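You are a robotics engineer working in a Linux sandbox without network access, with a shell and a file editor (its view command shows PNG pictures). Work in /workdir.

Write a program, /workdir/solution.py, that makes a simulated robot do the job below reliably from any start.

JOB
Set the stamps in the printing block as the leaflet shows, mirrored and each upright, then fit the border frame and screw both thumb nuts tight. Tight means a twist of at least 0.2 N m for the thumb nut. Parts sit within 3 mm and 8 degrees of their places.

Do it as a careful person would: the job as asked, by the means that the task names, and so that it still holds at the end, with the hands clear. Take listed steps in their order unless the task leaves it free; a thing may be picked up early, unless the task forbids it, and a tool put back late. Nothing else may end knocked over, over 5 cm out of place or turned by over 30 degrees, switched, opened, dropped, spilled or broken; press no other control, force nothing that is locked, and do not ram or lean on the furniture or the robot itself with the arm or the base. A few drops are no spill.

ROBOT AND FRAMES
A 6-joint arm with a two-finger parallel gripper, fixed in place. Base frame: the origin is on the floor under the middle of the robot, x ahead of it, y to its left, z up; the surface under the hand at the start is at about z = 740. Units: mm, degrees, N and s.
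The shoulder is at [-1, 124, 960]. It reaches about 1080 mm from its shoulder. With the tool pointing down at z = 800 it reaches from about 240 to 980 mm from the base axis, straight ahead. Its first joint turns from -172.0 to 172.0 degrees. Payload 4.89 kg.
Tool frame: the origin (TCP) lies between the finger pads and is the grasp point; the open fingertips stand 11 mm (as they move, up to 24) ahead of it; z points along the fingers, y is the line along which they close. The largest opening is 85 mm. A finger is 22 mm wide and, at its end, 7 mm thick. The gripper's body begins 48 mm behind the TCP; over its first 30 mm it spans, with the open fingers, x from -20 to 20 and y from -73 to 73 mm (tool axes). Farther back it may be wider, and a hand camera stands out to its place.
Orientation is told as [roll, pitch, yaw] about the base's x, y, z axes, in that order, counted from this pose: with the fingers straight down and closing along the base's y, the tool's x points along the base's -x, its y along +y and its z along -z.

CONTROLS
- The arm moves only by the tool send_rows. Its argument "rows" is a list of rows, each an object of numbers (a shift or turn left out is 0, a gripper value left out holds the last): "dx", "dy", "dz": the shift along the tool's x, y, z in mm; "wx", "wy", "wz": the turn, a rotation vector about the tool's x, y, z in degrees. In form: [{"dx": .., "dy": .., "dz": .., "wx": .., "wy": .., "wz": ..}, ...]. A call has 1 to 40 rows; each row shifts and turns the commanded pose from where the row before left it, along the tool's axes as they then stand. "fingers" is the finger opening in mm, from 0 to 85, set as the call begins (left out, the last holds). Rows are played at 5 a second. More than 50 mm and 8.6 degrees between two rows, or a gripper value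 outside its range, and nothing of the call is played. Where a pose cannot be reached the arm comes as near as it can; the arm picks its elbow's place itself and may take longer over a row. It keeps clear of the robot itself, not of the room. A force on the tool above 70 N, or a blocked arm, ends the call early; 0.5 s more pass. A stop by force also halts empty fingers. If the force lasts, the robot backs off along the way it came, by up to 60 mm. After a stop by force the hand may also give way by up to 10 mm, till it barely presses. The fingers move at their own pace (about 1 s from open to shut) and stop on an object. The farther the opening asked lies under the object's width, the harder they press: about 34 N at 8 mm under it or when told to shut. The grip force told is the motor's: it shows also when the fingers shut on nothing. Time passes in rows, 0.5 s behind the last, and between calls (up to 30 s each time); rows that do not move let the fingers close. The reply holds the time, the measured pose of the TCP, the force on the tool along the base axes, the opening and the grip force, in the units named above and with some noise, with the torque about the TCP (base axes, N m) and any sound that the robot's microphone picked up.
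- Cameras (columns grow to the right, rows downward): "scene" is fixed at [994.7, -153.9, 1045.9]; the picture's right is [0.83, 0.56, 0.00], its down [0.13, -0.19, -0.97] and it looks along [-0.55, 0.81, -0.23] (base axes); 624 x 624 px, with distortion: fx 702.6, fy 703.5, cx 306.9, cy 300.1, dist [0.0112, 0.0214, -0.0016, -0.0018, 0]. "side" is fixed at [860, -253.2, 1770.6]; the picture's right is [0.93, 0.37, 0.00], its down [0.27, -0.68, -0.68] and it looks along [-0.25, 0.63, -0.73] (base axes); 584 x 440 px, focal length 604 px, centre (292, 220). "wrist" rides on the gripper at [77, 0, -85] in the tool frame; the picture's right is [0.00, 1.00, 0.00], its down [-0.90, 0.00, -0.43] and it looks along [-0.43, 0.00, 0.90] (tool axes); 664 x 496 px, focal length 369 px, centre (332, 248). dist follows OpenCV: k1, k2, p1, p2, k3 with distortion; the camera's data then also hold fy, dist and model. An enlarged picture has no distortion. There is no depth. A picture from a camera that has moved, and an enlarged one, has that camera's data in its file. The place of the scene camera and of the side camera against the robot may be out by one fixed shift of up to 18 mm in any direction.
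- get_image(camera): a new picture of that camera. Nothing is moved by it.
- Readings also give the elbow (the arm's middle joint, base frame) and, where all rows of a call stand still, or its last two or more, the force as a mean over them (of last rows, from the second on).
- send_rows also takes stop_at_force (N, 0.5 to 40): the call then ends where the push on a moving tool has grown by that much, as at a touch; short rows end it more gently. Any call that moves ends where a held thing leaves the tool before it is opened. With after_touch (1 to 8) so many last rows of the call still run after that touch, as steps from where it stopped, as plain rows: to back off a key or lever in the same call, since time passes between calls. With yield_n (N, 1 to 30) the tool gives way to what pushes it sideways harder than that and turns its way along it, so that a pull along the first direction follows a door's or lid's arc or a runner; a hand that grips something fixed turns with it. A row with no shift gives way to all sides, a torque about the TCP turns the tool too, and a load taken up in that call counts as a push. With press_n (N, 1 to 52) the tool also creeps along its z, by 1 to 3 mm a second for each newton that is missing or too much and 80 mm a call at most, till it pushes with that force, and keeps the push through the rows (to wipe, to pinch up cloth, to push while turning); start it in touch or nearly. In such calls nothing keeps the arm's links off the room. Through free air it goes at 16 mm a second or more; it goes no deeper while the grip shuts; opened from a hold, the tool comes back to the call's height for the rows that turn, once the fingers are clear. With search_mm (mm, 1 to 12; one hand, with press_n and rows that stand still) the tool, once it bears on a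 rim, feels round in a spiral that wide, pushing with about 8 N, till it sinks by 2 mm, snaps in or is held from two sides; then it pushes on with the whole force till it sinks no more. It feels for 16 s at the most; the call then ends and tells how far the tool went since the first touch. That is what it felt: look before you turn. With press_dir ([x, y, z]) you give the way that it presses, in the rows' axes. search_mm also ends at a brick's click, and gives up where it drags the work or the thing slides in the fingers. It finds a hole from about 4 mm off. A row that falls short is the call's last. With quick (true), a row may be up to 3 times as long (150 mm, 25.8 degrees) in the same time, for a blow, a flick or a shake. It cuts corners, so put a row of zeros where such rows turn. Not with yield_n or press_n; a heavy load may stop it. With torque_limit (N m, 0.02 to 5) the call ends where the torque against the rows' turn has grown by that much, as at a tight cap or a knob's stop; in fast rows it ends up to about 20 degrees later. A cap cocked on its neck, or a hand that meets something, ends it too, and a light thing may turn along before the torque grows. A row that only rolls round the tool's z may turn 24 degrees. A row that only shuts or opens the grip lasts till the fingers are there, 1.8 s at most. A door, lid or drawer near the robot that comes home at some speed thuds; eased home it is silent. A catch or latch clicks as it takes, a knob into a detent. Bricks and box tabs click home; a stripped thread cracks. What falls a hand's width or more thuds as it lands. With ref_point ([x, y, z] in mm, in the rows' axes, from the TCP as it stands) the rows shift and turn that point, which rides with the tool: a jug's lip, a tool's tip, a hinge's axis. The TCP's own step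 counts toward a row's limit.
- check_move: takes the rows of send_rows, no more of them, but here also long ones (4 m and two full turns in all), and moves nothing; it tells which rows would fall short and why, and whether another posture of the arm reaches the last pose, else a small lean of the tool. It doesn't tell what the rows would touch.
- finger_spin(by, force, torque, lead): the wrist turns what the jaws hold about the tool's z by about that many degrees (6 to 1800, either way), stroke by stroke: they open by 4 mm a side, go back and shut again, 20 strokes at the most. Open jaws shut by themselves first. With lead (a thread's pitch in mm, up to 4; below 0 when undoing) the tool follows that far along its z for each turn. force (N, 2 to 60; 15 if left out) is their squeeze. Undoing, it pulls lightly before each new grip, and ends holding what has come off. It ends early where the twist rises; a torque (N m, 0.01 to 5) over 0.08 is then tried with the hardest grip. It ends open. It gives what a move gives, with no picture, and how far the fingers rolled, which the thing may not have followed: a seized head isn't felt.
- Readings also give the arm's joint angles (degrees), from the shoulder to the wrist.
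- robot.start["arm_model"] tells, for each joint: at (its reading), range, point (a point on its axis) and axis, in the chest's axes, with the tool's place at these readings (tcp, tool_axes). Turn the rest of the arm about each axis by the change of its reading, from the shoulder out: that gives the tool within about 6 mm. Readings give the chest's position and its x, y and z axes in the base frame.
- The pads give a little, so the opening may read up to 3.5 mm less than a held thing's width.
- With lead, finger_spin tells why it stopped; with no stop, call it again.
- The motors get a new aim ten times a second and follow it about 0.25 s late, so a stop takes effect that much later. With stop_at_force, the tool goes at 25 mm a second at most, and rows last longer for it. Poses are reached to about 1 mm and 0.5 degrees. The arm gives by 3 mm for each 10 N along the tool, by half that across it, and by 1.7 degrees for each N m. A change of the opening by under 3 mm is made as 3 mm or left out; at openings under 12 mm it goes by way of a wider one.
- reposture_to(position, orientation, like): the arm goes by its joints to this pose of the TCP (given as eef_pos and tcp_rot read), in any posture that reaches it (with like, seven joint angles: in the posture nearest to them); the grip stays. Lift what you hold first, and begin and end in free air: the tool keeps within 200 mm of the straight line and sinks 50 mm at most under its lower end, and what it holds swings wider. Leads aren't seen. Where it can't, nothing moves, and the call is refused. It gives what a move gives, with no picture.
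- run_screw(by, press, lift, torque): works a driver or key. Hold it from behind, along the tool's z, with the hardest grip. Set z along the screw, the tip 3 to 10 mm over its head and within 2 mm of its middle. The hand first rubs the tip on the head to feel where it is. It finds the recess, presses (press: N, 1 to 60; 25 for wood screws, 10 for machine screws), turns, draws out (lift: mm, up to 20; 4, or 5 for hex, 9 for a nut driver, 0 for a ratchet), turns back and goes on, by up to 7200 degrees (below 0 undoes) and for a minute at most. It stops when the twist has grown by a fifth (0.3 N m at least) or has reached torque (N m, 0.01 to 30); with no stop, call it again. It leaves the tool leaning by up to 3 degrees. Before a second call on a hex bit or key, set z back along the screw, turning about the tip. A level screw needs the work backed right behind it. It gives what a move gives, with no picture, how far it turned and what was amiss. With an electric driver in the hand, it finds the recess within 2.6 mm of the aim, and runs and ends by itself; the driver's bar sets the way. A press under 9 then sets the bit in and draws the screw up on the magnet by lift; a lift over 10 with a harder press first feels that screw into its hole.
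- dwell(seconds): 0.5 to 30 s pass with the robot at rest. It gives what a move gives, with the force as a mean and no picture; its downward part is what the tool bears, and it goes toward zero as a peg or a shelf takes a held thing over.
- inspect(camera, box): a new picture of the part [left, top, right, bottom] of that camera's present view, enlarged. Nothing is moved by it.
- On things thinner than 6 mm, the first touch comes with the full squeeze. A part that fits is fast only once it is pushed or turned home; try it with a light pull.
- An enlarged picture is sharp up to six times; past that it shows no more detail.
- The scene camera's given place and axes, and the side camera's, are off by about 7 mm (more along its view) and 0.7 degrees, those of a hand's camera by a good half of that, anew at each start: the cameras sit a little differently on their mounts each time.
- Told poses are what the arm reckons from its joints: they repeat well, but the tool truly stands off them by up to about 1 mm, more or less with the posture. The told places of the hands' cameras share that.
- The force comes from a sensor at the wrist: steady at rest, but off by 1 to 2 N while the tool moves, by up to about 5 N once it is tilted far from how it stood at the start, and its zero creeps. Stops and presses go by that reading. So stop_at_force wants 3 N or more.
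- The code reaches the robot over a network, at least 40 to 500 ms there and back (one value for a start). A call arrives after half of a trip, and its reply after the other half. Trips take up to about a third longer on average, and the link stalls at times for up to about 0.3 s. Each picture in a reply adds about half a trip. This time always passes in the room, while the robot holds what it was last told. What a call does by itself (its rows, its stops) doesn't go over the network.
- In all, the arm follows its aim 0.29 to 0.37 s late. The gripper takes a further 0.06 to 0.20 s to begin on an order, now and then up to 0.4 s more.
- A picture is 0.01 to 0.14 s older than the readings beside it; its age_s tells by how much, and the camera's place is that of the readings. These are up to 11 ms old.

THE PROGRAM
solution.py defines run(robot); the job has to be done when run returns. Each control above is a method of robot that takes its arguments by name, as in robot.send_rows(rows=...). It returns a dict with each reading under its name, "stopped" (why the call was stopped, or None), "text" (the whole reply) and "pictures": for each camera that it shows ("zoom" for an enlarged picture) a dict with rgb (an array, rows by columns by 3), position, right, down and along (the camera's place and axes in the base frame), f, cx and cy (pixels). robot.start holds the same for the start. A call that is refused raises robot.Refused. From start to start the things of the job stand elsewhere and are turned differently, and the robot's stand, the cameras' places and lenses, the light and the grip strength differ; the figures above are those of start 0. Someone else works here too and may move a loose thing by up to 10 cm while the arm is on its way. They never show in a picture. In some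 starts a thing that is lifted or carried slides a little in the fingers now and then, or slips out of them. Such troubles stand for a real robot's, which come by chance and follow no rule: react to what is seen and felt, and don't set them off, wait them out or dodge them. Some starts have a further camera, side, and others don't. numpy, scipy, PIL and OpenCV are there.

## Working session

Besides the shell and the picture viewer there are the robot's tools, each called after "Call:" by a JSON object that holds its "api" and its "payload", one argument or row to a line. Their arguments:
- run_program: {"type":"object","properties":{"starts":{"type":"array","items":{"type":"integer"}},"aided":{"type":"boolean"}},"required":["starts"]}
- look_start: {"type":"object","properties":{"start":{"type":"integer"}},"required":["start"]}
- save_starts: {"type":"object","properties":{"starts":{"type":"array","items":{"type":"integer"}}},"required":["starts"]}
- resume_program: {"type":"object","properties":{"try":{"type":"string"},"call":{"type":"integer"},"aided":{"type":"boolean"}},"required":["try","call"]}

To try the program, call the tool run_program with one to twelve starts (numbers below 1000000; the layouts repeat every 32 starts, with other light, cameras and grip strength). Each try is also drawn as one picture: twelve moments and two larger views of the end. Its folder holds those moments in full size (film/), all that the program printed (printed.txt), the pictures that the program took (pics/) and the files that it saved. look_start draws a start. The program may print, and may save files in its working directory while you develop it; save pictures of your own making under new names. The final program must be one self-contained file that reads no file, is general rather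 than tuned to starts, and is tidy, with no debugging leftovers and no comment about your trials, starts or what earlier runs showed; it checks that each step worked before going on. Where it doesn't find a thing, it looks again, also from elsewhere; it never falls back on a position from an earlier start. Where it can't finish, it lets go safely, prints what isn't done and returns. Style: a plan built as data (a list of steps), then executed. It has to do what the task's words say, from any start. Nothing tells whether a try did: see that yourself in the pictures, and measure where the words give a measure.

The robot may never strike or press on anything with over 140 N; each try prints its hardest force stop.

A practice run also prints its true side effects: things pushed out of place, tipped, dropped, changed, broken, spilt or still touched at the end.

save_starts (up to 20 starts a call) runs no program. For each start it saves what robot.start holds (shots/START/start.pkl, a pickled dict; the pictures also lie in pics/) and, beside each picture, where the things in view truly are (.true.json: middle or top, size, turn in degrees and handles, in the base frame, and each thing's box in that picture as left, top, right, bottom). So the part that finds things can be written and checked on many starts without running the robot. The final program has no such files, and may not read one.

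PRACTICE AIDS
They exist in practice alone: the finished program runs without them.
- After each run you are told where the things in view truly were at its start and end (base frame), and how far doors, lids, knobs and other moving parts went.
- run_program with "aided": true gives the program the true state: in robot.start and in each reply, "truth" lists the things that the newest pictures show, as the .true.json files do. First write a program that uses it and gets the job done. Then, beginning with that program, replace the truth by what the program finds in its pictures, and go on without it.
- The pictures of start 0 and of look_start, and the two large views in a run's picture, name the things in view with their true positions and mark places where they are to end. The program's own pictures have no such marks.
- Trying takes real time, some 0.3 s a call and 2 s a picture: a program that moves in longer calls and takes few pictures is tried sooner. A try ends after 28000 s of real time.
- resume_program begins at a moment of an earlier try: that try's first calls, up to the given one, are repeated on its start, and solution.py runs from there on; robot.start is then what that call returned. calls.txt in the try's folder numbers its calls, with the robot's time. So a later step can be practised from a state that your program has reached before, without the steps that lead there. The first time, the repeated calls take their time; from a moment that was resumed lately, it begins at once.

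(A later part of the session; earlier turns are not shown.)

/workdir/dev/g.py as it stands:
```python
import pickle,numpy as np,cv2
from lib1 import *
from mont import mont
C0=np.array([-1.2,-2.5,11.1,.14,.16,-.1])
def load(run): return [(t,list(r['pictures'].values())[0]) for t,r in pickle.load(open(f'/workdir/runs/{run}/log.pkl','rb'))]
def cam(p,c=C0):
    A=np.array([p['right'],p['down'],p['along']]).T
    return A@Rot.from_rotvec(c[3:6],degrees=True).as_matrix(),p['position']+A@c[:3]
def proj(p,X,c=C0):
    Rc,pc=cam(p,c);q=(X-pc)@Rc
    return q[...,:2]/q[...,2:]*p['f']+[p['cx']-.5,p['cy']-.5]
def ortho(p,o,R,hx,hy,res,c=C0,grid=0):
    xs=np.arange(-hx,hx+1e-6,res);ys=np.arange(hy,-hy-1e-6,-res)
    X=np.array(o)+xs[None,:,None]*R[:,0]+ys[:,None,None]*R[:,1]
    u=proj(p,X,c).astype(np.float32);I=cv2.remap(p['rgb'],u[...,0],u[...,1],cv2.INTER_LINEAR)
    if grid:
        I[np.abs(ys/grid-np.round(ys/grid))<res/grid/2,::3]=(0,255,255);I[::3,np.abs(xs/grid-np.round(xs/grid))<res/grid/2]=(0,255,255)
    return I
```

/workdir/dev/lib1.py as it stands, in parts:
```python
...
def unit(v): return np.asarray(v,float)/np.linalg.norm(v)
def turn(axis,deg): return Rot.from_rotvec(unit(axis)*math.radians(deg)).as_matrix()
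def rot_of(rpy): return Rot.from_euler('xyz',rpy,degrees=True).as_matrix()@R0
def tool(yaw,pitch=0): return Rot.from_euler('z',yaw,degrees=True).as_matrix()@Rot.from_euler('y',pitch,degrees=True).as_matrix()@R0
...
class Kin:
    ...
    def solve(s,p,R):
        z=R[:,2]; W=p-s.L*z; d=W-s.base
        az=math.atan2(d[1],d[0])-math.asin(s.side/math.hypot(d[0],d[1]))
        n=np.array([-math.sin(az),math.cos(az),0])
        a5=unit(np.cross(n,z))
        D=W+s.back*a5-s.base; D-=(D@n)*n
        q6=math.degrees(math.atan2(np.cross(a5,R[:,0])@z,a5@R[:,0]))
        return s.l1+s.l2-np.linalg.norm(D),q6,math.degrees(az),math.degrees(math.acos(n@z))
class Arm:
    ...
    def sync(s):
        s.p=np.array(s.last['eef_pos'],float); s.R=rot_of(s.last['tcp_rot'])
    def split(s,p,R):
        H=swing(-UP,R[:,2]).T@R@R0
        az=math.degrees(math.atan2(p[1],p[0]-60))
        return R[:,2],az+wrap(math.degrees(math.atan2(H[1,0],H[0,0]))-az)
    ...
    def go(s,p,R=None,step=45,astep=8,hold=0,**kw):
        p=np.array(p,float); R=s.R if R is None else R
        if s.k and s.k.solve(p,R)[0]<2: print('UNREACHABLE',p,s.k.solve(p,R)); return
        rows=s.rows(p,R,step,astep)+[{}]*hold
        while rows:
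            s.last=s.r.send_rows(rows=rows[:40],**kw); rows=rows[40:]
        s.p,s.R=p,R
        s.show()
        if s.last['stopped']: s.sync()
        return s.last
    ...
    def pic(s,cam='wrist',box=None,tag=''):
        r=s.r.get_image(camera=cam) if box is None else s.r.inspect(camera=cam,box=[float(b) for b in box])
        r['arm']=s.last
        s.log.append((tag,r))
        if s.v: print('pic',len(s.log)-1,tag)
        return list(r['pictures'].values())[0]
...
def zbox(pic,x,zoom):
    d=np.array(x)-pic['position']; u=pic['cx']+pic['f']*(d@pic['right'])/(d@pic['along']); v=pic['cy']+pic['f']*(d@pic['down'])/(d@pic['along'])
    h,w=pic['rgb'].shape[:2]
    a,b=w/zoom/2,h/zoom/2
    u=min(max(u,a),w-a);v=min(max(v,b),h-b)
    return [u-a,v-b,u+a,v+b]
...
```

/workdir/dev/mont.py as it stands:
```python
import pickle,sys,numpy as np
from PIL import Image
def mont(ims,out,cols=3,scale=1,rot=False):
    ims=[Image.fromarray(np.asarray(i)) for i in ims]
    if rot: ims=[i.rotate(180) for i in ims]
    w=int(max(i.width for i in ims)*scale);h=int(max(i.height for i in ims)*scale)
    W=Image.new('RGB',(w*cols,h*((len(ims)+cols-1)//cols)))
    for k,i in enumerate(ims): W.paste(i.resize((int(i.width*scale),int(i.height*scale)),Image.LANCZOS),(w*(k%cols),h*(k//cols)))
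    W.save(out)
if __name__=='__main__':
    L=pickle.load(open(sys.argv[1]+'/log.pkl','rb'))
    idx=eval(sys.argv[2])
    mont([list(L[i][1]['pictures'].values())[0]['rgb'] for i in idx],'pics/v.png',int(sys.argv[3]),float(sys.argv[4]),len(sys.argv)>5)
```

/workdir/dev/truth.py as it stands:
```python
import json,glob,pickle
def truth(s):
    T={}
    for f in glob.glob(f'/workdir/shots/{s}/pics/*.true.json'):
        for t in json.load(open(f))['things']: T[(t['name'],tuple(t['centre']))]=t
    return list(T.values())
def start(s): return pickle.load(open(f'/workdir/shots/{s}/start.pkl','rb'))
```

View /workdir/pics/v.png

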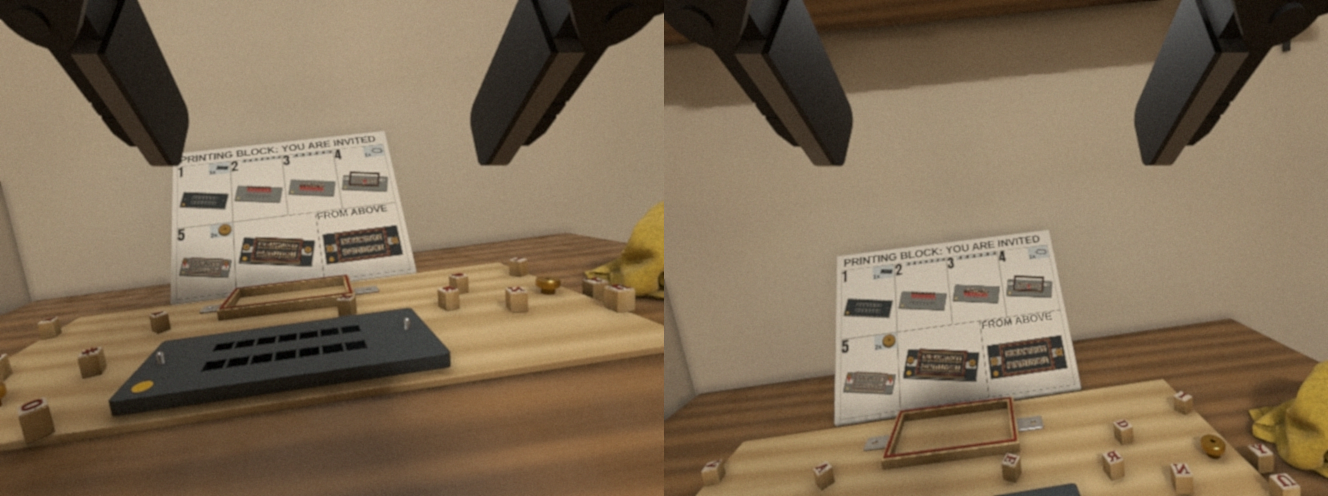

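```bash
cd /workdir/dev; python3 - <<'E'
from g import *
from truth import *
L=load('010_start0')
def ray(p,u,v,c=C0):
    Rc,pc=cam(p,c);return pc,Rc@np.array([(u-p['cx'])/p['f'],(v-p['cy'])/p['f'],1])
U=unit([1,1,0]);V=unit([-1,1,0])
def uvz(x): return np.round([x@U,x@V,x[2]])
def hit(r,n,d): return r[0]+r[1]*(d-r[0]@n)/(r[1]@n)
rr=lambda i,u,v:ray(L[i][1],663-u,495-v)
w=hit(rr(1,1230-664,319),UP,740);print('wall',uvz(w),uvz(hit(rr(1,700-664,399),UP,740)))
print('shelf',uvz(hit(rr(1,950-664,22),U,w@U)),uvz(hit(rr(1,680-664,44),U,w@U)))
def tri(a,b):
    A=sum(np.eye(3)-np.outer(unit(r[1]),unit(r[1])) for r in(a,b));B=sum((np.eye(3)-np.outer(unit(r[1]),unit(r[1])))@r[0] for r in(a,b));return uvz(np.linalg.solve(A,B))
print('leaf',tri(rr(0,180,153),rr(1,838-664,256)),tri(rr(0,385,131),rr(1,1050-664,230)),uvz(hit(rr(1,835-664,423),UP,745)),uvz(hit(rr(1,1081-664,390),UP,745)))
Z=np.zeros(6)
for s,pts in((20,[(378,420),(440,130)]),(25,[(432,435),(510,20)]),(2,[(440,435),(520,10)])):
    p=start(s)['pictures']['side'];F=[t for t in truth(s) if 'frame' in t['name']][0]['centre']
    print(s,uvz(p['position']),uvz(np.array(F)),[uvz(hit(ray(p,u,v,Z),UP,1480)) for u,v in pts])
E
```

```text
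wall [1192. -605.  740.] [1160.  559.  740.]
shelf [1192.  -45. 1422.] [1192.  456. 1425.]
leaf [1138.  219. 1003.] [1148. -194. 1003.] [996. 227. 745.] [ 989. -190.  745.]
20 [ 930. -783. 1711.] [822. 120. 756.] [array([ 927., -659., 1480.]), array([ 924., -451., 1480.])]
25 [ 903. -912. 1702.] [822. -30. 756.] [array([ 919., -788., 1480.]), array([ 926., -409., 1480.])]
2 [ 938. -475. 1612.] [831. -32. 756.] [array([ 972., -446., 1480.]), array([ 962., -202., 1480.])]
```

```bash
cd /workdir; df -h . | tail -1
python3 - <<'E'
s=open('dev/lib1.py').read()
s=s.replace("        if s.last['stopped']: s.sync()","        if s.last['stopped'] or np.linalg.norm(np.array(s.last['eef_pos'])-p)>4 or Rot.from_matrix(rot_of(s.last['tcp_rot']).T@R).magnitude()>.04:\n            print('SHORT',p.round(),s.last['eef_pos'],s.last['stopped']); s.sync()")
s+='''
def lean(heading,towards,deg):
    t=math.radians(towards); return turn([math.sin(t),-math.cos(t),0],deg)@tool(heading)
def polar(r,az,z): return np.array([60+r*math.cos(math.radians(az)),r*math.sin(math.radians(az)),z])
'''
open('dev/lib1.py','w').write(s)
E
cat dev/lib1.py > solution.py; cat >> solution.py <<'E'
import json
def run(robot):
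    a=Arm(robot); a.v=False
    B=np.array([t for t in robot.start['truth'] if 'block' in t['name']][0]['centre'],float)
    for az in (12,37,62,87):
        a.go(polar(480,az,1040),lean(az,az,18),hold=2); a.pic(tag='coarse')
    az=math.degrees(math.atan2(B[1],B[0]-60))
    for h,t,d,dist in ((110,90,22,250),(0,0,0,300),(0,0,25,260),(-110,-90,22,250),(-60,0,0,230),(60,0,0,230)):
        R=lean(az+h,az+t,d); cam=B-dist*(R@unit([-0.36,0,0.93]))
        a.go(cam-R@[77,0,-85.],R,hold=3); p=a.pic(tag='cal'); a.pic(box=zbox(p,B,2.4),tag='calz')
    for r,z,l,azs in ((560,960,0,(86,64,42,20)),(690,960,0,(14,32,50,68,86)),(770,970,12,(86,71,56,41,26,11))):
        for az in azs:
            a.go(polar(r,az,z),lean(az,az,l),hold=3)
            a.pic(box=(0,0,443,331),tag='fine'); a.pic(box=(221,0,664,331),tag='fine')
    json.dump([t for t,r in a.log],open('tags.json','w'))
E
python3 -c "
import sys;sys.path.insert(0,'dev')
from lib1 import *
print(lean(45,45,20)[:,2],lean(45,135,20)[:,2])"
```

```text
/dev/vda        252G  1.8G   80G   3% /
[ 0.24184476  0.24184476 -0.93969262] [-0.24184476  0.24184476 -0.93969262]
```

Call:
{"api": "run_program", "payload": {
  "starts": [1,3,4,7,9,10,13,14,19,24,29,31],
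  "aided": true
}}

```text
start 1: the program ran to its end; ended at 106 s after 71 calls; force stops 0; side effects: none; picture: runs/011_start1/film.png
truly, at the start (base frame, mm): printing block middle [403.0, 419.0, 759.0], turned -5.0 degrees; letter y stamp middle [877.0, 367.0, 749.0], turned 177.0 degrees; letter o stamp middle [231.0, 708.0, 761.0], turned -42.0 degrees; letter u stamp middle [679.0, 354.0, 761.0], turned -44.0 degrees; flower stamp middle [418.0, 799.0, 761.0], turned 78.0 degrees; letter a stamp middle [463.0, 708.0, 761.0], turned -9.0 degrees; letter r stamp middle [750.0, 417.0, 761.0], turned -18.0 degrees; letter e stamp middle [655.0, 445.0, 761.0], turned -52.0 degrees; letter i stamp middle [633.0, 375.0, 761.0], turned -36.0 degrees; letter n stamp middle [734.0, 218.0, 749.0], turned 11.0 degrees; letter v stamp middle [325.0, 661.0, 761.0], turned -127.0 degrees; letter i stamp middle [242.0, 611.0, 761.0], turned 78.0 degrees; letter t stamp middle [269.0, 741.0, 761.0], turned -131.0 degrees; letter e stamp middle [287.0, 644.0, 761.0], turned 164.0 degrees; letter d stamp middle [752.0, 271.0, 761.0], turned -56.0 degrees; border frame middle [576.0, 586.0, 756.0], turned -45.0 degrees
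truly, at the end (base frame, mm): printing block middle [403.0, 419.0, 759.0], turned -5.0 degrees; letter y stamp middle [877.0, 367.0, 749.0], turned 177.0 degrees; letter o stamp middle [231.0, 708.0, 761.0], turned -42.0 degrees; letter u stamp middle [679.0, 354.0, 761.0], turned -44.0 degrees; flower stamp middle [418.0, 799.0, 761.0], turned 78.0 degrees; letter a stamp middle [463.0, 708.0, 761.0], turned -9.0 degrees; letter r stamp middle [750.0, 417.0, 761.0], turned -18.0 degrees; letter e stamp middle [655.0, 445.0, 761.0], turned -52.0 degrees; letter i stamp middle [633.0, 375.0, 761.0], turned -36.0 degrees; letter n stamp middle [734.0, 218.0, 749.0], turned 11.0 degrees; letter v stamp middle [325.0, 661.0, 761.0], turned -127.0 degrees; letter i stamp middle [242.0, 611.0, 761.0], turned 78.0 degrees; letter t stamp middle [269.0, 741.0, 761.0], turned -131.0 degrees; letter e stamp middle [287.0, 644.0, 761.0], turned 164.0 degrees; letter d stamp middle [752.0, 271.0, 761.0], turned -56.0 degrees; border frame middle [576.0, 586.0, 756.0], turned -45.0 degrees

start 3: the program ran to its end; ended at 76 s after 71 calls; force stops 0; side effects: none; picture: runs/011_start3/film.png
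truly, at the start (base frame, mm): printing block middle [453.0, 394.0, 761.0], turned 154.0 degrees; letter y stamp middle [788.0, 367.0, 761.0], turned -53.0 degrees; letter o stamp middle [340.0, 651.0, 761.0], turned 132.0 degrees; letter u stamp middle [750.0, 378.0, 761.0], turned -50.0 degrees; flower stamp middle [217.0, 714.0, 749.0], turned -123.0 degrees; letter a stamp middle [430.0, 701.0, 761.0], turned 135.0 degrees; letter r stamp middle [694.0, 268.0, 761.0], turned 81.0 degrees; letter e stamp middle [735.0, 464.0, 761.0], turned -176.0 degrees; letter i stamp middle [650.0, 289.0, 761.0], turned 73.0 degrees; letter n stamp middle [800.0, 282.0, 761.0], turned 75.0 degrees; letter v stamp middle [246.0, 516.0, 753.0], turned -39.0 degrees; letter i stamp middle [283.0, 655.0, 761.0], turned 176.0 degrees; letter t stamp middle [366.0, 752.0, 761.0], turned -7.0 degrees; letter e stamp middle [290.0, 767.0, 749.0], turned -13.0 degrees; letter d stamp middle [725.0, 206.0, 761.0], turned 16.0 degrees; border frame middle [567.0, 525.0, 756.0], turned -45.0 degrees
truly, at the end (base frame, mm): printing block middle [453.0, 394.0, 761.0], turned 154.0 degrees; letter y stamp middle [788.0, 367.0, 761.0], turned -53.0 degrees; letter o stamp middle [340.0, 651.0, 761.0], turned 132.0 degrees; letter u stamp middle [750.0, 378.0, 761.0], turned -50.0 degrees; flower stamp middle [217.0, 714.0, 749.0], turned -123.0 degrees; letter a stamp middle [430.0, 701.0, 761.0], turned 135.0 degrees; letter r stamp middle [694.0, 268.0, 761.0], turned 81.0 degrees; letter e stamp middle [735.0, 464.0, 761.0], turned -176.0 degrees; letter i stamp middle [650.0, 289.0, 761.0], turned 73.0 degrees; letter n stamp middle [800.0, 282.0, 761.0], turned 75.0 degrees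; letter v stamp middle [246.0, 516.0, 753.0], turned -39.0 degrees; letter i stamp middle [283.0, 655.0, 761.0], turned 176.0 degrees; letter t stamp middle [366.0, 752.0, 761.0], turned -7.0 degrees; letter e stamp middle [290.0, 767.0, 749.0], turned -13.0 degrees; letter d stamp middle [725.0, 206.0, 761.0], turned 16.0 degrees; border frame middle [567.0, 525.0, 756.0], turned -45.0 degrees

start 4: the program ran to its end; ended at 98 s after 71 calls; force stops 0; side effects: none; picture: runs/011_start4/film.png
truly, at the start (base frame, mm): printing block middle [476.0, 367.0, 759.0], turned -150.0 degrees; letter y stamp middle [843.0, 378.0, 761.0], turned -28.0 degrees; letter o stamp middle [351.0, 577.0, 761.0], turned -58.0 degrees; letter u stamp middle [652.0, 334.0, 761.0], turned -119.0 degrees; flower stamp middle [422.0, 636.0, 761.0], turned 141.0 degrees; letter a stamp middle [500.0, 712.0, 761.0], turned 123.0 degrees; letter r stamp middle [778.0, 222.0, 753.0], turned 137.0 degrees; letter e stamp middle [748.0, 395.0, 761.0], turned 173.0 degrees; letter i stamp middle [747.0, 313.0, 761.0], turned -42.0 degrees; letter n stamp middle [706.0, 253.0, 761.0], turned -63.0 degrees; letter v stamp middle [256.0, 728.0, 753.0], turned 163.0 degrees; letter i stamp middle [326.0, 657.0, 761.0], turned -41.0 degrees; letter t stamp middle [247.0, 660.0, 761.0], turned 138.0 degrees; letter e stamp middle [439.0, 804.0, 761.0], turned -79.0 degrees; letter d stamp middle [799.0, 324.0, 761.0], turned -1.0 degrees; border frame middle [602.0, 560.0, 756.0], turned -45.0 degrees
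truly, at the end (base frame, mm): printing block middle [476.0, 367.0, 759.0], turned -150.0 degrees; letter y stamp middle [843.0, 378.0, 761.0], turned -28.0 degrees; letter o stamp middle [351.0, 577.0, 761.0], turned -58.0 degrees; letter u stamp middle [652.0, 334.0, 761.0], turned -119.0 degrees; flower stamp middle [422.0, 636.0, 761.0], turned 141.0 degrees; letter a stamp middle [500.0, 712.0, 761.0], turned 123.0 degrees; letter r stamp middle [778.0, 222.0, 753.0], turned 137.0 degrees; letter e stamp middle [748.0, 395.0, 761.0], turned 173.0 degrees; letter i stamp middle [747.0, 313.0, 761.0], turned -42.0 degrees; letter n stamp middle [706.0, 253.0, 761.0], turned -63.0 degrees; letter v stamp middle [256.0, 728.0, 753.0], turned 163.0 degrees; letter i stamp middle [326.0, 657.0, 761.0], turned -41.0 degrees; letter t stamp middle [247.0, 660.0, 761.0], turned 138.0 degrees; letter e stamp middle [439.0, 804.0, 761.0], turned -79.0 degrees; letter d stamp middle [799.0, 324.0, 761.0], turned -1.0 degrees; border frame middle [602.0, 560.0, 756.0], turned -45.0 degrees

start 7: the program ran to its end; ended at 69 s after 71 calls; force stops 0; side effects: none; picture: runs/011_start7/film.png
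truly, at the start (base frame, mm): printing block middle [461.0, 419.0, 761.0], turned -45.0 degrees; letter y stamp middle [748.0, 187.0, 749.0], turned -175.0 degrees; letter o stamp middle [316.0, 788.0, 753.0], turned -50.0 degrees; letter u stamp middle [478.0, 282.0, 753.0], turned -114.0 degrees; flower stamp middle [361.0, 706.0, 761.0], turned 76.0 degrees; letter a stamp middle [421.0, 632.0, 761.0], turned -116.0 degrees; letter r stamp middle [760.0, 312.0, 761.0], turned 170.0 degrees; letter e stamp middle [702.0, 517.0, 761.0], turned 21.0 degrees; letter i stamp middle [624.0, 264.0, 761.0], turned 27.0 degrees; letter n stamp middle [805.0, 347.0, 761.0], turned 29.0 degrees; letter v stamp middle [299.0, 499.0, 761.0], turned 6.0 degrees; letter i stamp middle [196.0, 600.0, 761.0], turned -132.0 degrees; letter t stamp middle [301.0, 704.0, 761.0], turned -44.0 degrees; letter e stamp middle [232.0, 569.0, 761.0], turned -46.0 degrees; letter d stamp middle [674.0, 196.0, 761.0], turned -149.0 degrees; border frame middle [589.0, 507.0, 756.0], turned 138.0 degrees
truly, at the end (base frame, mm): printing block middle [461.0, 419.0, 761.0], turned -45.0 degrees; letter y stamp middle [748.0, 187.0, 749.0], turned -175.0 degrees; letter o stamp middle [316.0, 788.0, 753.0], turned -50.0 degrees; letter u stamp middle [478.0, 282.0, 753.0], turned -114.0 degrees; flower stamp middle [361.0, 706.0, 761.0], turned 76.0 degrees; letter a stamp middle [421.0, 632.0, 761.0], turned -116.0 degrees; letter r stamp middle [760.0, 312.0, 761.0], turned 170.0 degrees; letter e stamp middle [702.0, 517.0, 761.0], turned 21.0 degrees; letter i stamp middle [624.0, 264.0, 761.0], turned 27.0 degrees; letter n stamp middle [805.0, 347.0, 761.0], turned 29.0 degrees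; letter v stamp middle [299.0, 499.0, 761.0], turned 6.0 degrees; letter i stamp middle [196.0, 600.0, 761.0], turned -132.0 degrees; letter t stamp middle [301.0, 704.0, 761.0], turned -44.0 degrees; letter e stamp middle [232.0, 569.0, 761.0], turned -46.0 degrees; letter d stamp middle [674.0, 196.0, 761.0], turned -149.0 degrees; border frame middle [589.0, 507.0, 756.0], turned 138.0 degrees

start 9: the program ran to its end; ended at 76 s after 71 calls; force stops 0; side effects: none; picture: runs/011_start9/film.png
truly, at the start (base frame, mm): printing block middle [567.0, 525.0, 761.0], turned -45.0 degrees; letter y stamp middle [944.0, 415.0, 761.0], turned -136.0 degrees; letter o stamp middle [483.0, 678.0, 761.0], turned -153.0 degrees; letter u stamp middle [912.0, 360.0, 753.0], turned 48.0 degrees; flower stamp middle [513.0, 801.0, 761.0], turned 101.0 degrees; letter a stamp middle [528.0, 738.0, 761.0], turned 141.0 degrees; letter r stamp middle [757.0, 359.0, 761.0], turned 29.0 degrees; letter e stamp middle [792.0, 491.0, 761.0], turned -59.0 degrees; letter i stamp middle [812.0, 369.0, 761.0], turned -177.0 degrees; letter n stamp middle [805.0, 287.0, 761.0], turned -159.0 degrees; letter v stamp middle [385.0, 622.0, 761.0], turned -30.0 degrees; letter i stamp middle [379.0, 721.0, 761.0], turned -2.0 degrees; letter t stamp middle [371.0, 860.0, 749.0], turned -103.0 degrees; letter e stamp middle [336.0, 735.0, 761.0], turned -115.0 degrees; letter d stamp middle [866.0, 486.0, 761.0], turned -131.0 degrees; border frame middle [673.0, 631.0, 756.0], turned -45.0 degrees
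truly, at the end (base frame, mm): printing block middle [567.0, 525.0, 761.0], turned -45.0 degrees; letter y stamp middle [944.0, 415.0, 761.0], turned -136.0 degrees; letter o stamp middle [483.0, 678.0, 761.0], turned -153.0 degrees; letter u stamp middle [912.0, 360.0, 753.0], turned 48.0 degrees; flower stamp middle [513.0, 801.0, 761.0], turned 101.0 degrees; letter a stamp middle [528.0, 738.0, 761.0], turned 141.0 degrees; letter r stamp middle [757.0, 359.0, 761.0], turned 29.0 degrees; letter e stamp middle [792.0, 491.0, 761.0], turned -59.0 degrees; letter i stamp middle [812.0, 369.0, 761.0], turned -177.0 degrees; letter n stamp middle [805.0, 287.0, 761.0], turned -159.0 degrees; letter v stamp middle [385.0, 622.0, 761.0], turned -30.0 degrees; letter i stamp middle [379.0, 721.0, 761.0], turned -2.0 degrees; letter t stamp middle [371.0, 860.0, 749.0], turned -103.0 degrees; letter e stamp middle [336.0, 735.0, 761.0], turned -115.0 degrees; letter d stamp middle [866.0, 486.0, 761.0], turned -131.0 degrees; border frame middle [673.0, 631.0, 756.0], turned -45.0 degrees

start 10: the program ran to its end; ended at 76 s after 71 calls; force stops 0; side effects: none; picture: runs/011_start10/film.png
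truly, at the start (base frame, mm): printing block middle [478.0, 383.0, 759.0], turned 48.0 degrees; letter y stamp middle [824.0, 363.0, 761.0], turned 33.0 degrees; letter o stamp middle [297.0, 583.0, 761.0], turned 63.0 degrees; letter u stamp middle [794.0, 308.0, 753.0], turned 152.0 degrees; flower stamp middle [351.0, 816.0, 761.0], turned 69.0 degrees; letter a stamp middle [504.0, 767.0, 761.0], turned -97.0 degrees; letter r stamp middle [652.0, 342.0, 761.0], turned 94.0 degrees; letter e stamp middle [691.0, 482.0, 761.0], turned -102.0 degrees; letter i stamp middle [736.0, 305.0, 761.0], turned 134.0 degrees; letter n stamp middle [707.0, 385.0, 761.0], turned -59.0 degrees; letter v stamp middle [428.0, 790.0, 761.0], turned 7.0 degrees; letter i stamp middle [323.0, 609.0, 761.0], turned 91.0 degrees; letter t stamp middle [264.0, 637.0, 761.0], turned 80.0 degrees; letter e stamp middle [218.0, 649.0, 761.0], turned -173.0 degrees; letter d stamp middle [691.0, 325.0, 761.0], turned 33.0 degrees; border frame middle [567.0, 595.0, 756.0], turned -45.0 degrees
truly, at the end (base frame, mm): printing block middle [478.0, 383.0, 759.0], turned 48.0 degrees; letter y stamp middle [824.0, 363.0, 761.0], turned 33.0 degrees; letter o stamp middle [297.0, 583.0, 761.0], turned 63.0 degrees; letter u stamp middle [794.0, 308.0, 753.0], turned 152.0 degrees; flower stamp middle [351.0, 816.0, 761.0], turned 69.0 degrees; letter a stamp middle [504.0, 767.0, 761.0], turned -97.0 degrees; letter r stamp middle [652.0, 342.0, 761.0], turned 94.0 degrees; letter e stamp middle [691.0, 482.0, 761.0], turned -102.0 degrees; letter i stamp middle [736.0, 305.0, 761.0], turned 134.0 degrees; letter n stamp middle [707.0, 385.0, 761.0], turned -59.0 degrees; letter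 v stamp middle [428.0, 790.0, 761.0], turned 7.0 degrees; letter i stamp middle [323.0, 609.0, 761.0], turned 91.0 degrees; letter t stamp middle [264.0, 637.0, 761.0], turned 80.0 degrees; letter e stamp middle [218.0, 649.0, 761.0], turned -173.0 degrees; letter d stamp middle [691.0, 325.0, 761.0], turned 33.0 degrees; border frame middle [567.0, 595.0, 756.0], turned -45.0 degrees

start 13: the program ran to its end; ended at 76 s after 71 calls; force stops 0; side effects: none; picture: runs/011_start13/film.png
truly, at the start (base frame, mm): printing block middle [349.0, 502.0, 759.0], turned 41.0 degrees; letter y stamp middle [512.0, 434.0, 761.0], turned 54.0 degrees; letter o stamp middle [216.0, 769.0, 761.0], turned -174.0 degrees; letter u stamp middle [734.0, 444.0, 761.0], turned 36.0 degrees; flower stamp middle [273.0, 714.0, 761.0], turned 107.0 degrees; letter a stamp middle [505.0, 789.0, 761.0], turned 122.0 degrees; letter r stamp middle [665.0, 323.0, 761.0], turned 137.0 degrees; letter e stamp middle [586.0, 716.0, 761.0], turned -169.0 degrees; letter i stamp middle [634.0, 299.0, 761.0], turned -6.0 degrees; letter n stamp middle [793.0, 428.0, 761.0], turned -151.0 degrees; letter v stamp middle [248.0, 588.0, 753.0], turned -136.0 degrees; letter i stamp middle [189.0, 649.0, 753.0], turned 45.0 degrees; letter t stamp middle [203.0, 817.0, 753.0], turned -133.0 degrees; letter e stamp middle [245.0, 827.0, 761.0], turned 73.0 degrees; letter d stamp middle [778.0, 349.0, 749.0], turned -156.0 degrees; border frame middle [532.0, 631.0, 756.0], turned -45.0 degrees
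truly, at the end (base frame, mm): printing block middle [349.0, 502.0, 759.0], turned 41.0 degrees; letter y stamp middle [512.0, 434.0, 761.0], turned 54.0 degrees; letter o stamp middle [216.0, 769.0, 761.0], turned -174.0 degrees; letter u stamp middle [734.0, 444.0, 761.0], turned 36.0 degrees; flower stamp middle [273.0, 714.0, 761.0], turned 107.0 degrees; letter a stamp middle [505.0, 789.0, 761.0], turned 122.0 degrees; letter r stamp middle [665.0, 323.0, 761.0], turned 137.0 degrees; letter e stamp middle [586.0, 716.0, 761.0], turned -169.0 degrees; letter i stamp middle [634.0, 299.0, 761.0], turned -6.0 degrees; letter n stamp middle [793.0, 428.0, 761.0], turned -151.0 degrees; letter v stamp middle [248.0, 588.0, 753.0], turned -136.0 degrees; letter i stamp middle [189.0, 649.0, 753.0], turned 45.0 degrees; letter t stamp middle [203.0, 817.0, 753.0], turned -133.0 degrees; letter e stamp middle [245.0, 827.0, 761.0], turned 73.0 degrees; letter d stamp middle [778.0, 349.0, 749.0], turned -156.0 degrees; border frame middle [532.0, 631.0, 756.0], turned -45.0 degrees

start 14: the program ran to its end; ended at 81 s after 71 calls; force stops 0; side effects: none; picture: runs/011_start14/film.png
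truly, at the start (base frame, mm): printing block middle [388.0, 449.0, 761.0], turned 148.0 degrees; letter y stamp middle [655.0, 434.0, 761.0], turned -10.0 degrees; letter o stamp middle [317.0, 848.0, 761.0], turned -48.0 degrees; letter u stamp middle [619.0, 238.0, 761.0], turned -163.0 degrees; flower stamp middle [196.0, 818.0, 749.0], turned 109.0 degrees; letter a stamp middle [357.0, 708.0, 761.0], turned -124.0 degrees; letter r stamp middle [760.0, 401.0, 761.0], turned -77.0 degrees; letter e stamp middle [662.0, 533.0, 761.0], turned -65.0 degrees; letter i stamp middle [717.0, 431.0, 761.0], turned -28.0 degrees; letter n stamp middle [701.0, 269.0, 749.0], turned 66.0 degrees; letter v stamp middle [244.0, 749.0, 761.0], turned -106.0 degrees; letter i stamp middle [329.0, 798.0, 761.0], turned -154.0 degrees; letter t stamp middle [264.0, 812.0, 761.0], turned -157.0 degrees; letter e stamp middle [289.0, 776.0, 761.0], turned 124.0 degrees; letter d stamp middle [742.0, 309.0, 749.0], turned 4.0 degrees; border frame middle [496.0, 595.0, 756.0], turned -45.0 degrees
truly, at the end (base frame, mm): printing block middle [388.0, 449.0, 761.0], turned 148.0 degrees; letter y stamp middle [655.0, 434.0, 761.0], turned -10.0 degrees; letter o stamp middle [317.0, 848.0, 761.0], turned -48.0 degrees; letter u stamp middle [619.0, 238.0, 761.0], turned -163.0 degrees; flower stamp middle [196.0, 818.0, 749.0], turned 109.0 degrees; letter a stamp middle [357.0, 708.0, 761.0], turned -124.0 degrees; letter r stamp middle [760.0, 401.0, 761.0], turned -77.0 degrees; letter e stamp middle [662.0, 533.0, 761.0], turned -65.0 degrees; letter i stamp middle [717.0, 431.0, 761.0], turned -28.0 degrees; letter n stamp middle [701.0, 269.0, 749.0], turned 66.0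 degrees; letter v stamp middle [244.0, 749.0, 761.0], turned -106.0 degrees; letter i stamp middle [329.0, 798.0, 761.0], turned -154.0 degrees; letter t stamp middle [264.0, 812.0, 761.0], turned -157.0 degrees; letter e stamp middle [289.0, 776.0, 761.0], turned 124.0 degrees; letter d stamp middle [742.0, 309.0, 749.0], turned 4.0 degrees; border frame middle [496.0, 595.0, 756.0], turned -45.0 degrees
SHORT [ 530.  100. 1040.] [106.7, 388.6, 1032.3] None
SHORT [ 443.  289. 1040.] [107.7, 388.3, 1032.1] None
SHORT [ 285.  424. 1040.] [108.8, 388.9, 1032.5] None

start 19: the program ran to its end; ended at 80 s after 71 calls; force stops 0; side effects: none; picture: runs/011_start19/film.png
truly, at the start (base frame, mm): printing block middle [365.0, 568.0, 758.0], turned -158.0 degrees; letter y stamp middle [809.0, 454.0, 749.0], turned -128.0 degrees; letter o stamp middle [424.0, 924.0, 761.0], turned 117.0 degrees; letter u stamp middle [578.0, 513.0, 761.0], turned 24.0 degrees; flower stamp middle [213.0, 788.0, 761.0], turned -71.0 degrees; letter a stamp middle [395.0, 834.0, 761.0], turned -129.0 degrees; letter r stamp middle [545.0, 555.0, 761.0], turned 88.0 degrees; letter e stamp middle [728.0, 603.0, 761.0], turned -9.0 degrees; letter i stamp middle [521.0, 513.0, 761.0], turned -21.0 degrees; letter n stamp middle [666.0, 427.0, 761.0], turned 44.0 degrees; letter v stamp middle [267.0, 906.0, 761.0], turned 144.0 degrees; letter i stamp middle [315.0, 812.0, 761.0], turned 71.0 degrees; letter t stamp middle [238.0, 835.0, 761.0], turned 3.0 degrees; letter e stamp middle [366.0, 971.0, 761.0], turned -159.0 degrees; letter d stamp middle [793.0, 554.0, 761.0], turned -124.0 degrees; border frame middle [567.0, 737.0, 756.0], turned -45.0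 degrees
truly, at the end (base frame, mm): printing block middle [365.0, 568.0, 758.0], turned -158.0 degrees; letter y stamp middle [809.0, 454.0, 749.0], turned -128.0 degrees; letter o stamp middle [424.0, 924.0, 761.0], turned 117.0 degrees; letter u stamp middle [578.0, 513.0, 761.0], turned 24.0 degrees; flower stamp middle [213.0, 788.0, 761.0], turned -71.0 degrees; letter a stamp middle [395.0, 834.0, 761.0], turned -129.0 degrees; letter r stamp middle [545.0, 555.0, 761.0], turned 88.0 degrees; letter e stamp middle [728.0, 603.0, 761.0], turned -9.0 degrees; letter i stamp middle [521.0, 513.0, 761.0], turned -21.0 degrees; letter n stamp middle [666.0, 427.0, 761.0], turned 44.0 degrees; letter v stamp middle [267.0, 906.0, 761.0], turned 144.0 degrees; letter i stamp middle [315.0, 812.0, 761.0], turned 71.0 degrees; letter t stamp middle [238.0, 835.0, 761.0], turned 3.0 degrees; letter e stamp middle [366.0, 971.0, 761.0], turned -159.0 degrees; letter d stamp middle [793.0, 554.0, 761.0], turned -124.0 degrees; border frame middle [567.0, 737.0, 756.0], turned -45.0 degrees

start 24: the program ran to its end; ended at 83 s after 71 calls; force stops 0; side effects: none; picture: runs/011_start24/film.png
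truly, at the start (base frame, mm): printing block middle [374.0, 474.0, 760.0], turned -59.0 degrees; letter y stamp middle [674.0, 520.0, 761.0], turned -103.0 degrees; letter o stamp middle [288.0, 886.0, 761.0], turned 158.0 degrees; letter u stamp middle [719.0, 532.0, 761.0], turned -11.0 degrees; flower stamp middle [153.0, 801.0, 761.0], turned -68.0 degrees; letter a stamp middle [569.0, 721.0, 761.0], turned -29.0 degrees; letter r stamp middle [683.0, 337.0, 756.0], turned -179.0 degrees; letter e stamp middle [677.0, 585.0, 761.0], turned -137.0 degrees; letter i stamp middle [593.0, 404.0, 761.0], turned 136.0 degrees; letter n stamp middle [620.0, 436.0, 761.0], turned -152.0 degrees; letter v stamp middle [170.0, 740.0, 761.0], turned 34.0 degrees; letter i stamp middle [250.0, 830.0, 761.0], turned -100.0 degrees; letter t stamp middle [132.0, 726.0, 761.0], turned -67.0 degrees; letter e stamp middle [214.0, 681.0, 761.0], turned -16.0 degrees; letter d stamp middle [646.0, 281.0, 749.0], turned -155.0 degrees; border frame middle [496.0, 666.0, 756.0], turned -45.0 degrees
truly, at the end (base frame, mm): printing block middle [374.0, 474.0, 760.0], turned -59.0 degrees; letter y stamp middle [674.0, 520.0, 761.0], turned -103.0 degrees; letter o stamp middle [288.0, 886.0, 761.0], turned 158.0 degrees; letter u stamp middle [719.0, 532.0, 761.0], turned -11.0 degrees; flower stamp middle [153.0, 801.0, 761.0], turned -68.0 degrees; letter a stamp middle [569.0, 721.0, 761.0], turned -29.0 degrees; letter r stamp middle [683.0, 337.0, 756.0], turned -179.0 degrees; letter e stamp middle [677.0, 585.0, 761.0], turned -137.0 degrees; letter i stamp middle [593.0, 404.0, 761.0], turned 136.0 degrees; letter n stamp middle [620.0, 436.0, 761.0], turned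 -152.0 degrees; letter v stamp middle [170.0, 740.0, 761.0], turned 34.0 degrees; letter i stamp middle [250.0, 830.0, 761.0], turned -100.0 degrees; letter t stamp middle [132.0, 726.0, 761.0], turned -67.0 degrees; letter e stamp middle [214.0, 681.0, 761.0], turned -16.0 degrees; letter d stamp middle [646.0, 281.0, 749.0], turned -155.0 degrees; border frame middle [496.0, 666.0, 756.0], turned -45.0 degrees

start 29: the program ran to its end; ended at 70 s after 71 calls; force stops 0; side effects: none; picture: runs/011_start29/film.png
truly, at the start (base frame, mm): printing block middle [487.0, 502.0, 759.0], turned 76.0 degrees; letter y stamp middle [827.0, 457.0, 761.0], turned 135.0 degrees; letter o stamp middle [406.0, 857.0, 761.0], turned -95.0 degrees; letter u stamp middle [887.0, 313.0, 749.0], turned -26.0 degrees; flower stamp middle [350.0, 709.0, 761.0], turned 170.0 degrees; letter a stamp middle [566.0, 789.0, 761.0], turned 109.0 degrees; letter r stamp middle [878.0, 497.0, 761.0], turned 75.0 degrees; letter e stamp middle [688.0, 752.0, 761.0], turned 112.0 degrees; letter i stamp middle [675.0, 395.0, 761.0], turned 38.0 degrees; letter n stamp middle [713.0, 472.0, 761.0], turned 156.0 degrees; letter v stamp middle [314.0, 690.0, 761.0], turned 99.0 degrees; letter i stamp middle [506.0, 839.0, 761.0], turned 0.0 degrees; letter t stamp middle [412.0, 804.0, 761.0], turned 18.0 degrees; letter e stamp middle [387.0, 731.0, 761.0], turned -140.0 degrees; letter d stamp middle [737.0, 339.0, 761.0], turned -146.0 degrees; border frame middle [673.0, 631.0, 756.0], turned -45.0 degrees
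truly, at the end (base frame, mm): printing block middle [487.0, 502.0, 759.0], turned 76.0 degrees; letter y stamp middle [827.0, 457.0, 761.0], turned 135.0 degrees; letter o stamp middle [406.0, 857.0, 761.0], turned -95.0 degrees; letter u stamp middle [887.0, 313.0, 749.0], turned -26.0 degrees; flower stamp middle [350.0, 709.0, 761.0], turned 170.0 degrees; letter a stamp middle [566.0, 789.0, 761.0], turned 109.0 degrees; letter r stamp middle [878.0, 497.0, 761.0], turned 75.0 degrees; letter e stamp middle [688.0, 752.0, 761.0], turned 112.0 degrees; letter i stamp middle [675.0, 395.0, 761.0], turned 38.0 degrees; letter n stamp middle [713.0, 472.0, 761.0], turned 156.0 degrees; letter v stamp middle [314.0, 690.0, 761.0], turned 99.0 degrees; letter i stamp middle [506.0, 839.0, 761.0], turned 0.0 degrees; letter t stamp middle [412.0, 804.0, 761.0], turned 18.0 degrees; letter e stamp middle [387.0, 731.0, 761.0], turned -140.0 degrees; letter d stamp middle [737.0, 339.0, 761.0], turned -146.0 degrees; border frame middle [673.0, 631.0, 756.0], turned -45.0 degrees

start 31: the program ran to its end; ended at 88 s after 71 calls; force stops 1, the hardest at 70 N; side effects: none; picture: runs/011_start31/film.png
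truly, at the start (base frame, mm): printing block middle [488.0, 375.0, 757.0], turned 145.0 degrees; letter y stamp middle [879.0, 375.0, 761.0], turned -66.0 degrees; letter o stamp middle [328.0, 607.0, 761.0], turned -177.0 degrees; letter u stamp middle [947.0, 307.0, 749.0], turned -136.0 degrees; flower stamp middle [329.0, 670.0, 761.0], turned 172.0 degrees; letter a stamp middle [590.0, 724.0, 761.0], turned 15.0 degrees; letter r stamp middle [812.0, 281.0, 761.0], turned 88.0 degrees; letter e stamp middle [819.0, 420.0, 761.0], turned 12.0 degrees; letter i stamp middle [813.0, 184.0, 753.0], turned 22.0 degrees; letter n stamp middle [783.0, 253.0, 761.0], turned 45.0 degrees; letter v stamp middle [468.0, 815.0, 761.0], turned -13.0 degrees; letter i stamp middle [404.0, 759.0, 761.0], turned -172.0 degrees; letter t stamp middle [434.0, 832.0, 753.0], turned -32.0 degrees; letter e stamp middle [395.0, 543.0, 761.0], turned -163.0 degrees; letter d stamp middle [732.0, 343.0, 761.0], turned 160.0 degrees; border frame middle [673.0, 560.0, 756.0], turned -45.0 degrees
truly, at the end (base frame, mm): printing block middle [488.0, 375.0, 757.0], turned 145.0 degrees; letter y stamp middle [879.0, 375.0, 761.0], turned -66.0 degrees; letter o stamp middle [328.0, 607.0, 761.0], turned -177.0 degrees; letter u stamp middle [947.0, 307.0, 749.0], turned -136.0 degrees; flower stamp middle [329.0, 670.0, 761.0], turned 172.0 degrees; letter a stamp middle [590.0, 724.0, 761.0], turned 15.0 degrees; letter r stamp middle [812.0, 281.0, 761.0], turned 88.0 degrees; letter e stamp middle [819.0, 420.0, 761.0], turned 12.0 degrees; letter i stamp middle [813.0, 184.0, 753.0], turned 22.0 degrees; letter n stamp middle [783.0, 253.0, 761.0], turned 45.0 degrees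; letter v stamp middle [468.0, 815.0, 761.0], turned -13.0 degrees; letter i stamp middle [404.0, 759.0, 761.0], turned -172.0 degrees; letter t stamp middle [434.0, 832.0, 753.0], turned -32.0 degrees; letter e stamp middle [395.0, 543.0, 761.0], turned -163.0 degrees; letter d stamp middle [732.0, 343.0, 761.0], turned 160.0 degrees; border frame middle [673.0, 560.0, 756.0], turned -45.0 degrees
SHORT [114. 768. 970.] [112.4, 734.5, 965.7] stopped in row 3: the force on the tool passed its limit at 70 N (the readings are from after the stop); the commanded pose is now the measured one
SHORT [752. 338. 970.] [752.7, 338.0, 974.3] None
```

```bash
cd /workdir
cd dev; cat >> g.py <<'E'
import json,glob
from PIL import Image
def loadpics(run):
    d=f'/workdir/runs/{run}';tags=json.load(open(d+'/tags.json'));out=[]
    fs=[f for f in sorted(glob.glob(d+'/pics/*.png')) if not f.split('/')[-1].startswith('000_')]
    assert len(fs)==len(tags),(len(fs),len(tags))
    for t,f in zip(tags,fs):
        p=json.load(open(f[:-3]+'json'));p={k:np.array(v) if isinstance(v,list) else v for k,v in p.items()};p['rgb']=np.array(Image.open(f).convert('RGB'));out.append((t,p))
    return out
SURV=[1,3,4,7,9,10,13,14,19,24,29,31]
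E
python3 - <<'E'
from g import *
ims=[]
for s in (31,19,10):
    ims+=[p['rgb'] for t,p in loadpics(f'011_start{s}') if t=='coarse'][::-1]
mont(ims,'../pics/v.png',4,.7,True)
E
```

```text
(no output)
```

View /workdir/pics/v.png

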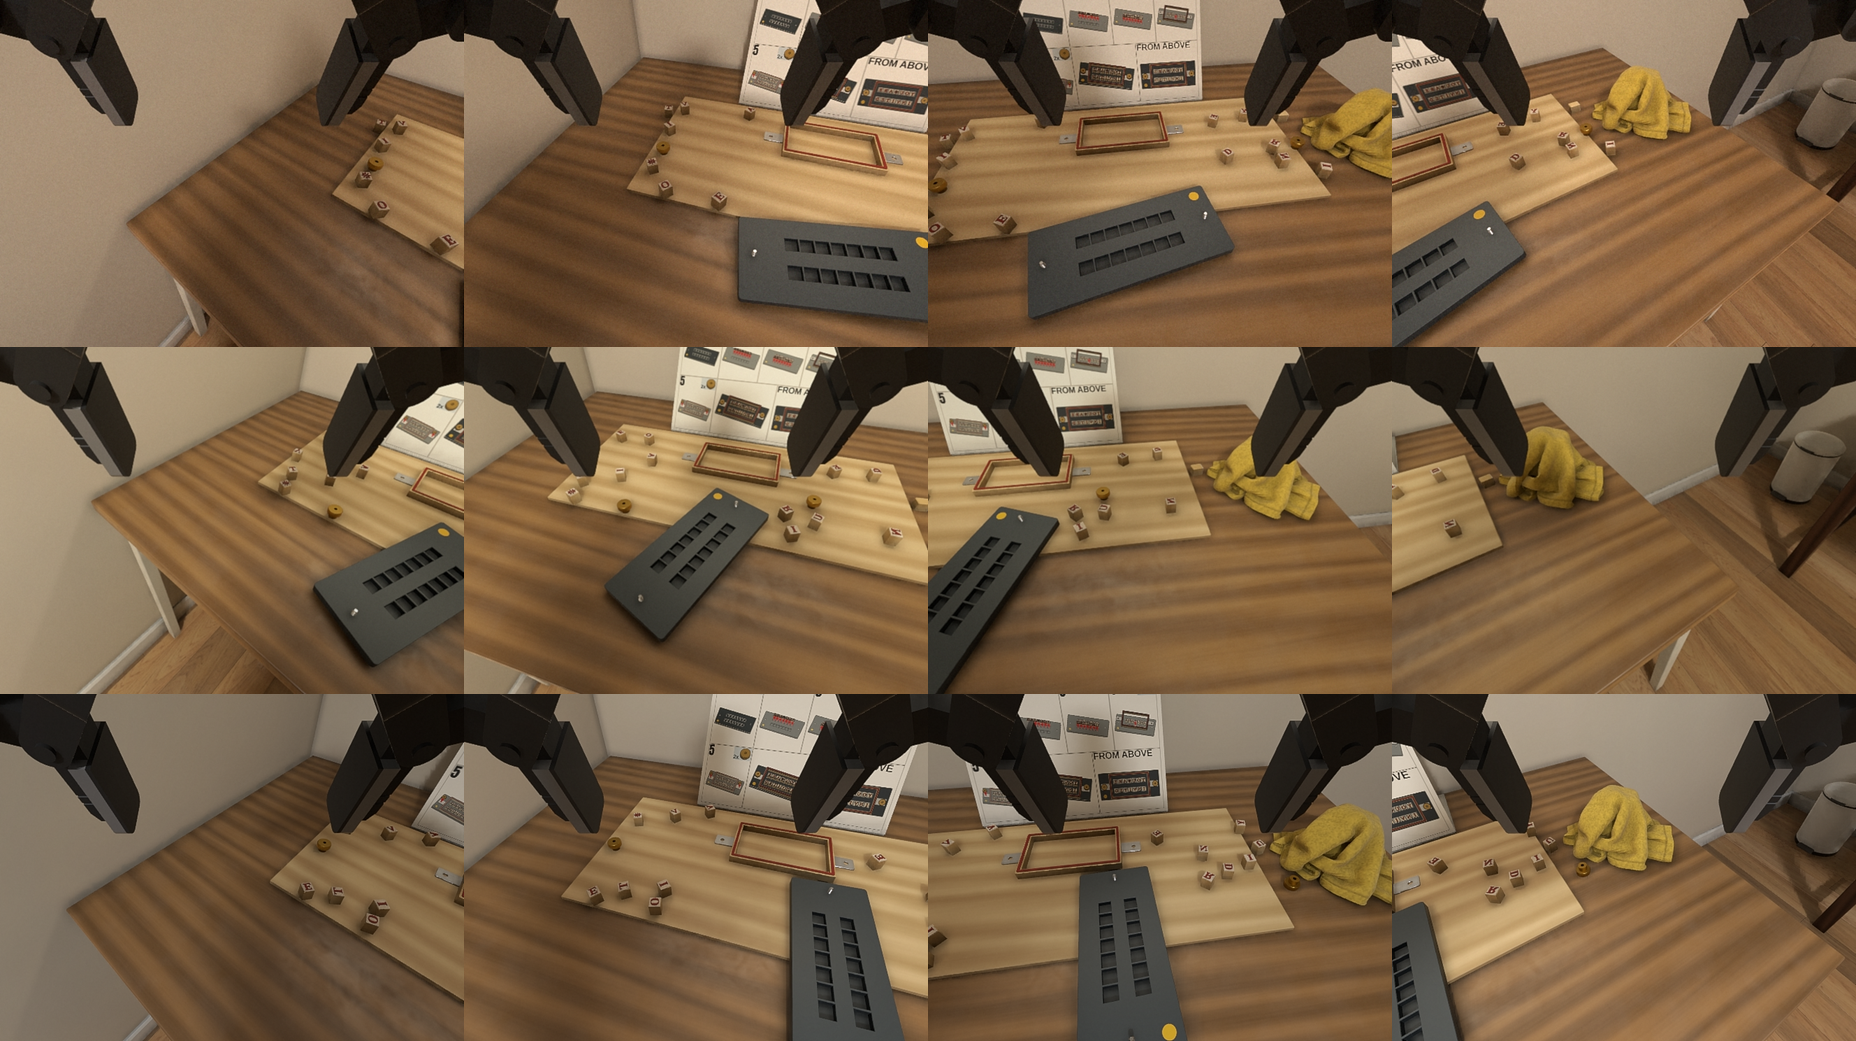

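```bash
cd /workdir/dev; python3 - <<'E'
from g import *
ims=[]
RU=turn(UP,-45)
for s in (31,19,10,14):
    P=[p for t,p in loadpics(f'011_start{s}') if t=='coarse']
    acc=[]
    for p in P:
        q=dict(p);I=p['rgb'].copy();I[326:,:200]=0;I[326:,464:]=0;I[450:]=0;q['rgb']=I
        O=ortho(q,RU@[0,750,744],RU,800,500,2,np.zeros(6)).astype(float);O[O.min(2)==0]=np.nan;acc.append(O)
    M=np.nan_to_num(np.nanmedian(acc,0)).astype(np.uint8).copy()
    M[::50,::3]=(0,255,255);M[::3,::50]=(0,255,255)
    ims.append(M)
mont(ims,'../pics/v.png',2,1)
E
```

```text
<stdin>:10: RuntimeWarning: All-NaN slice encountered
```

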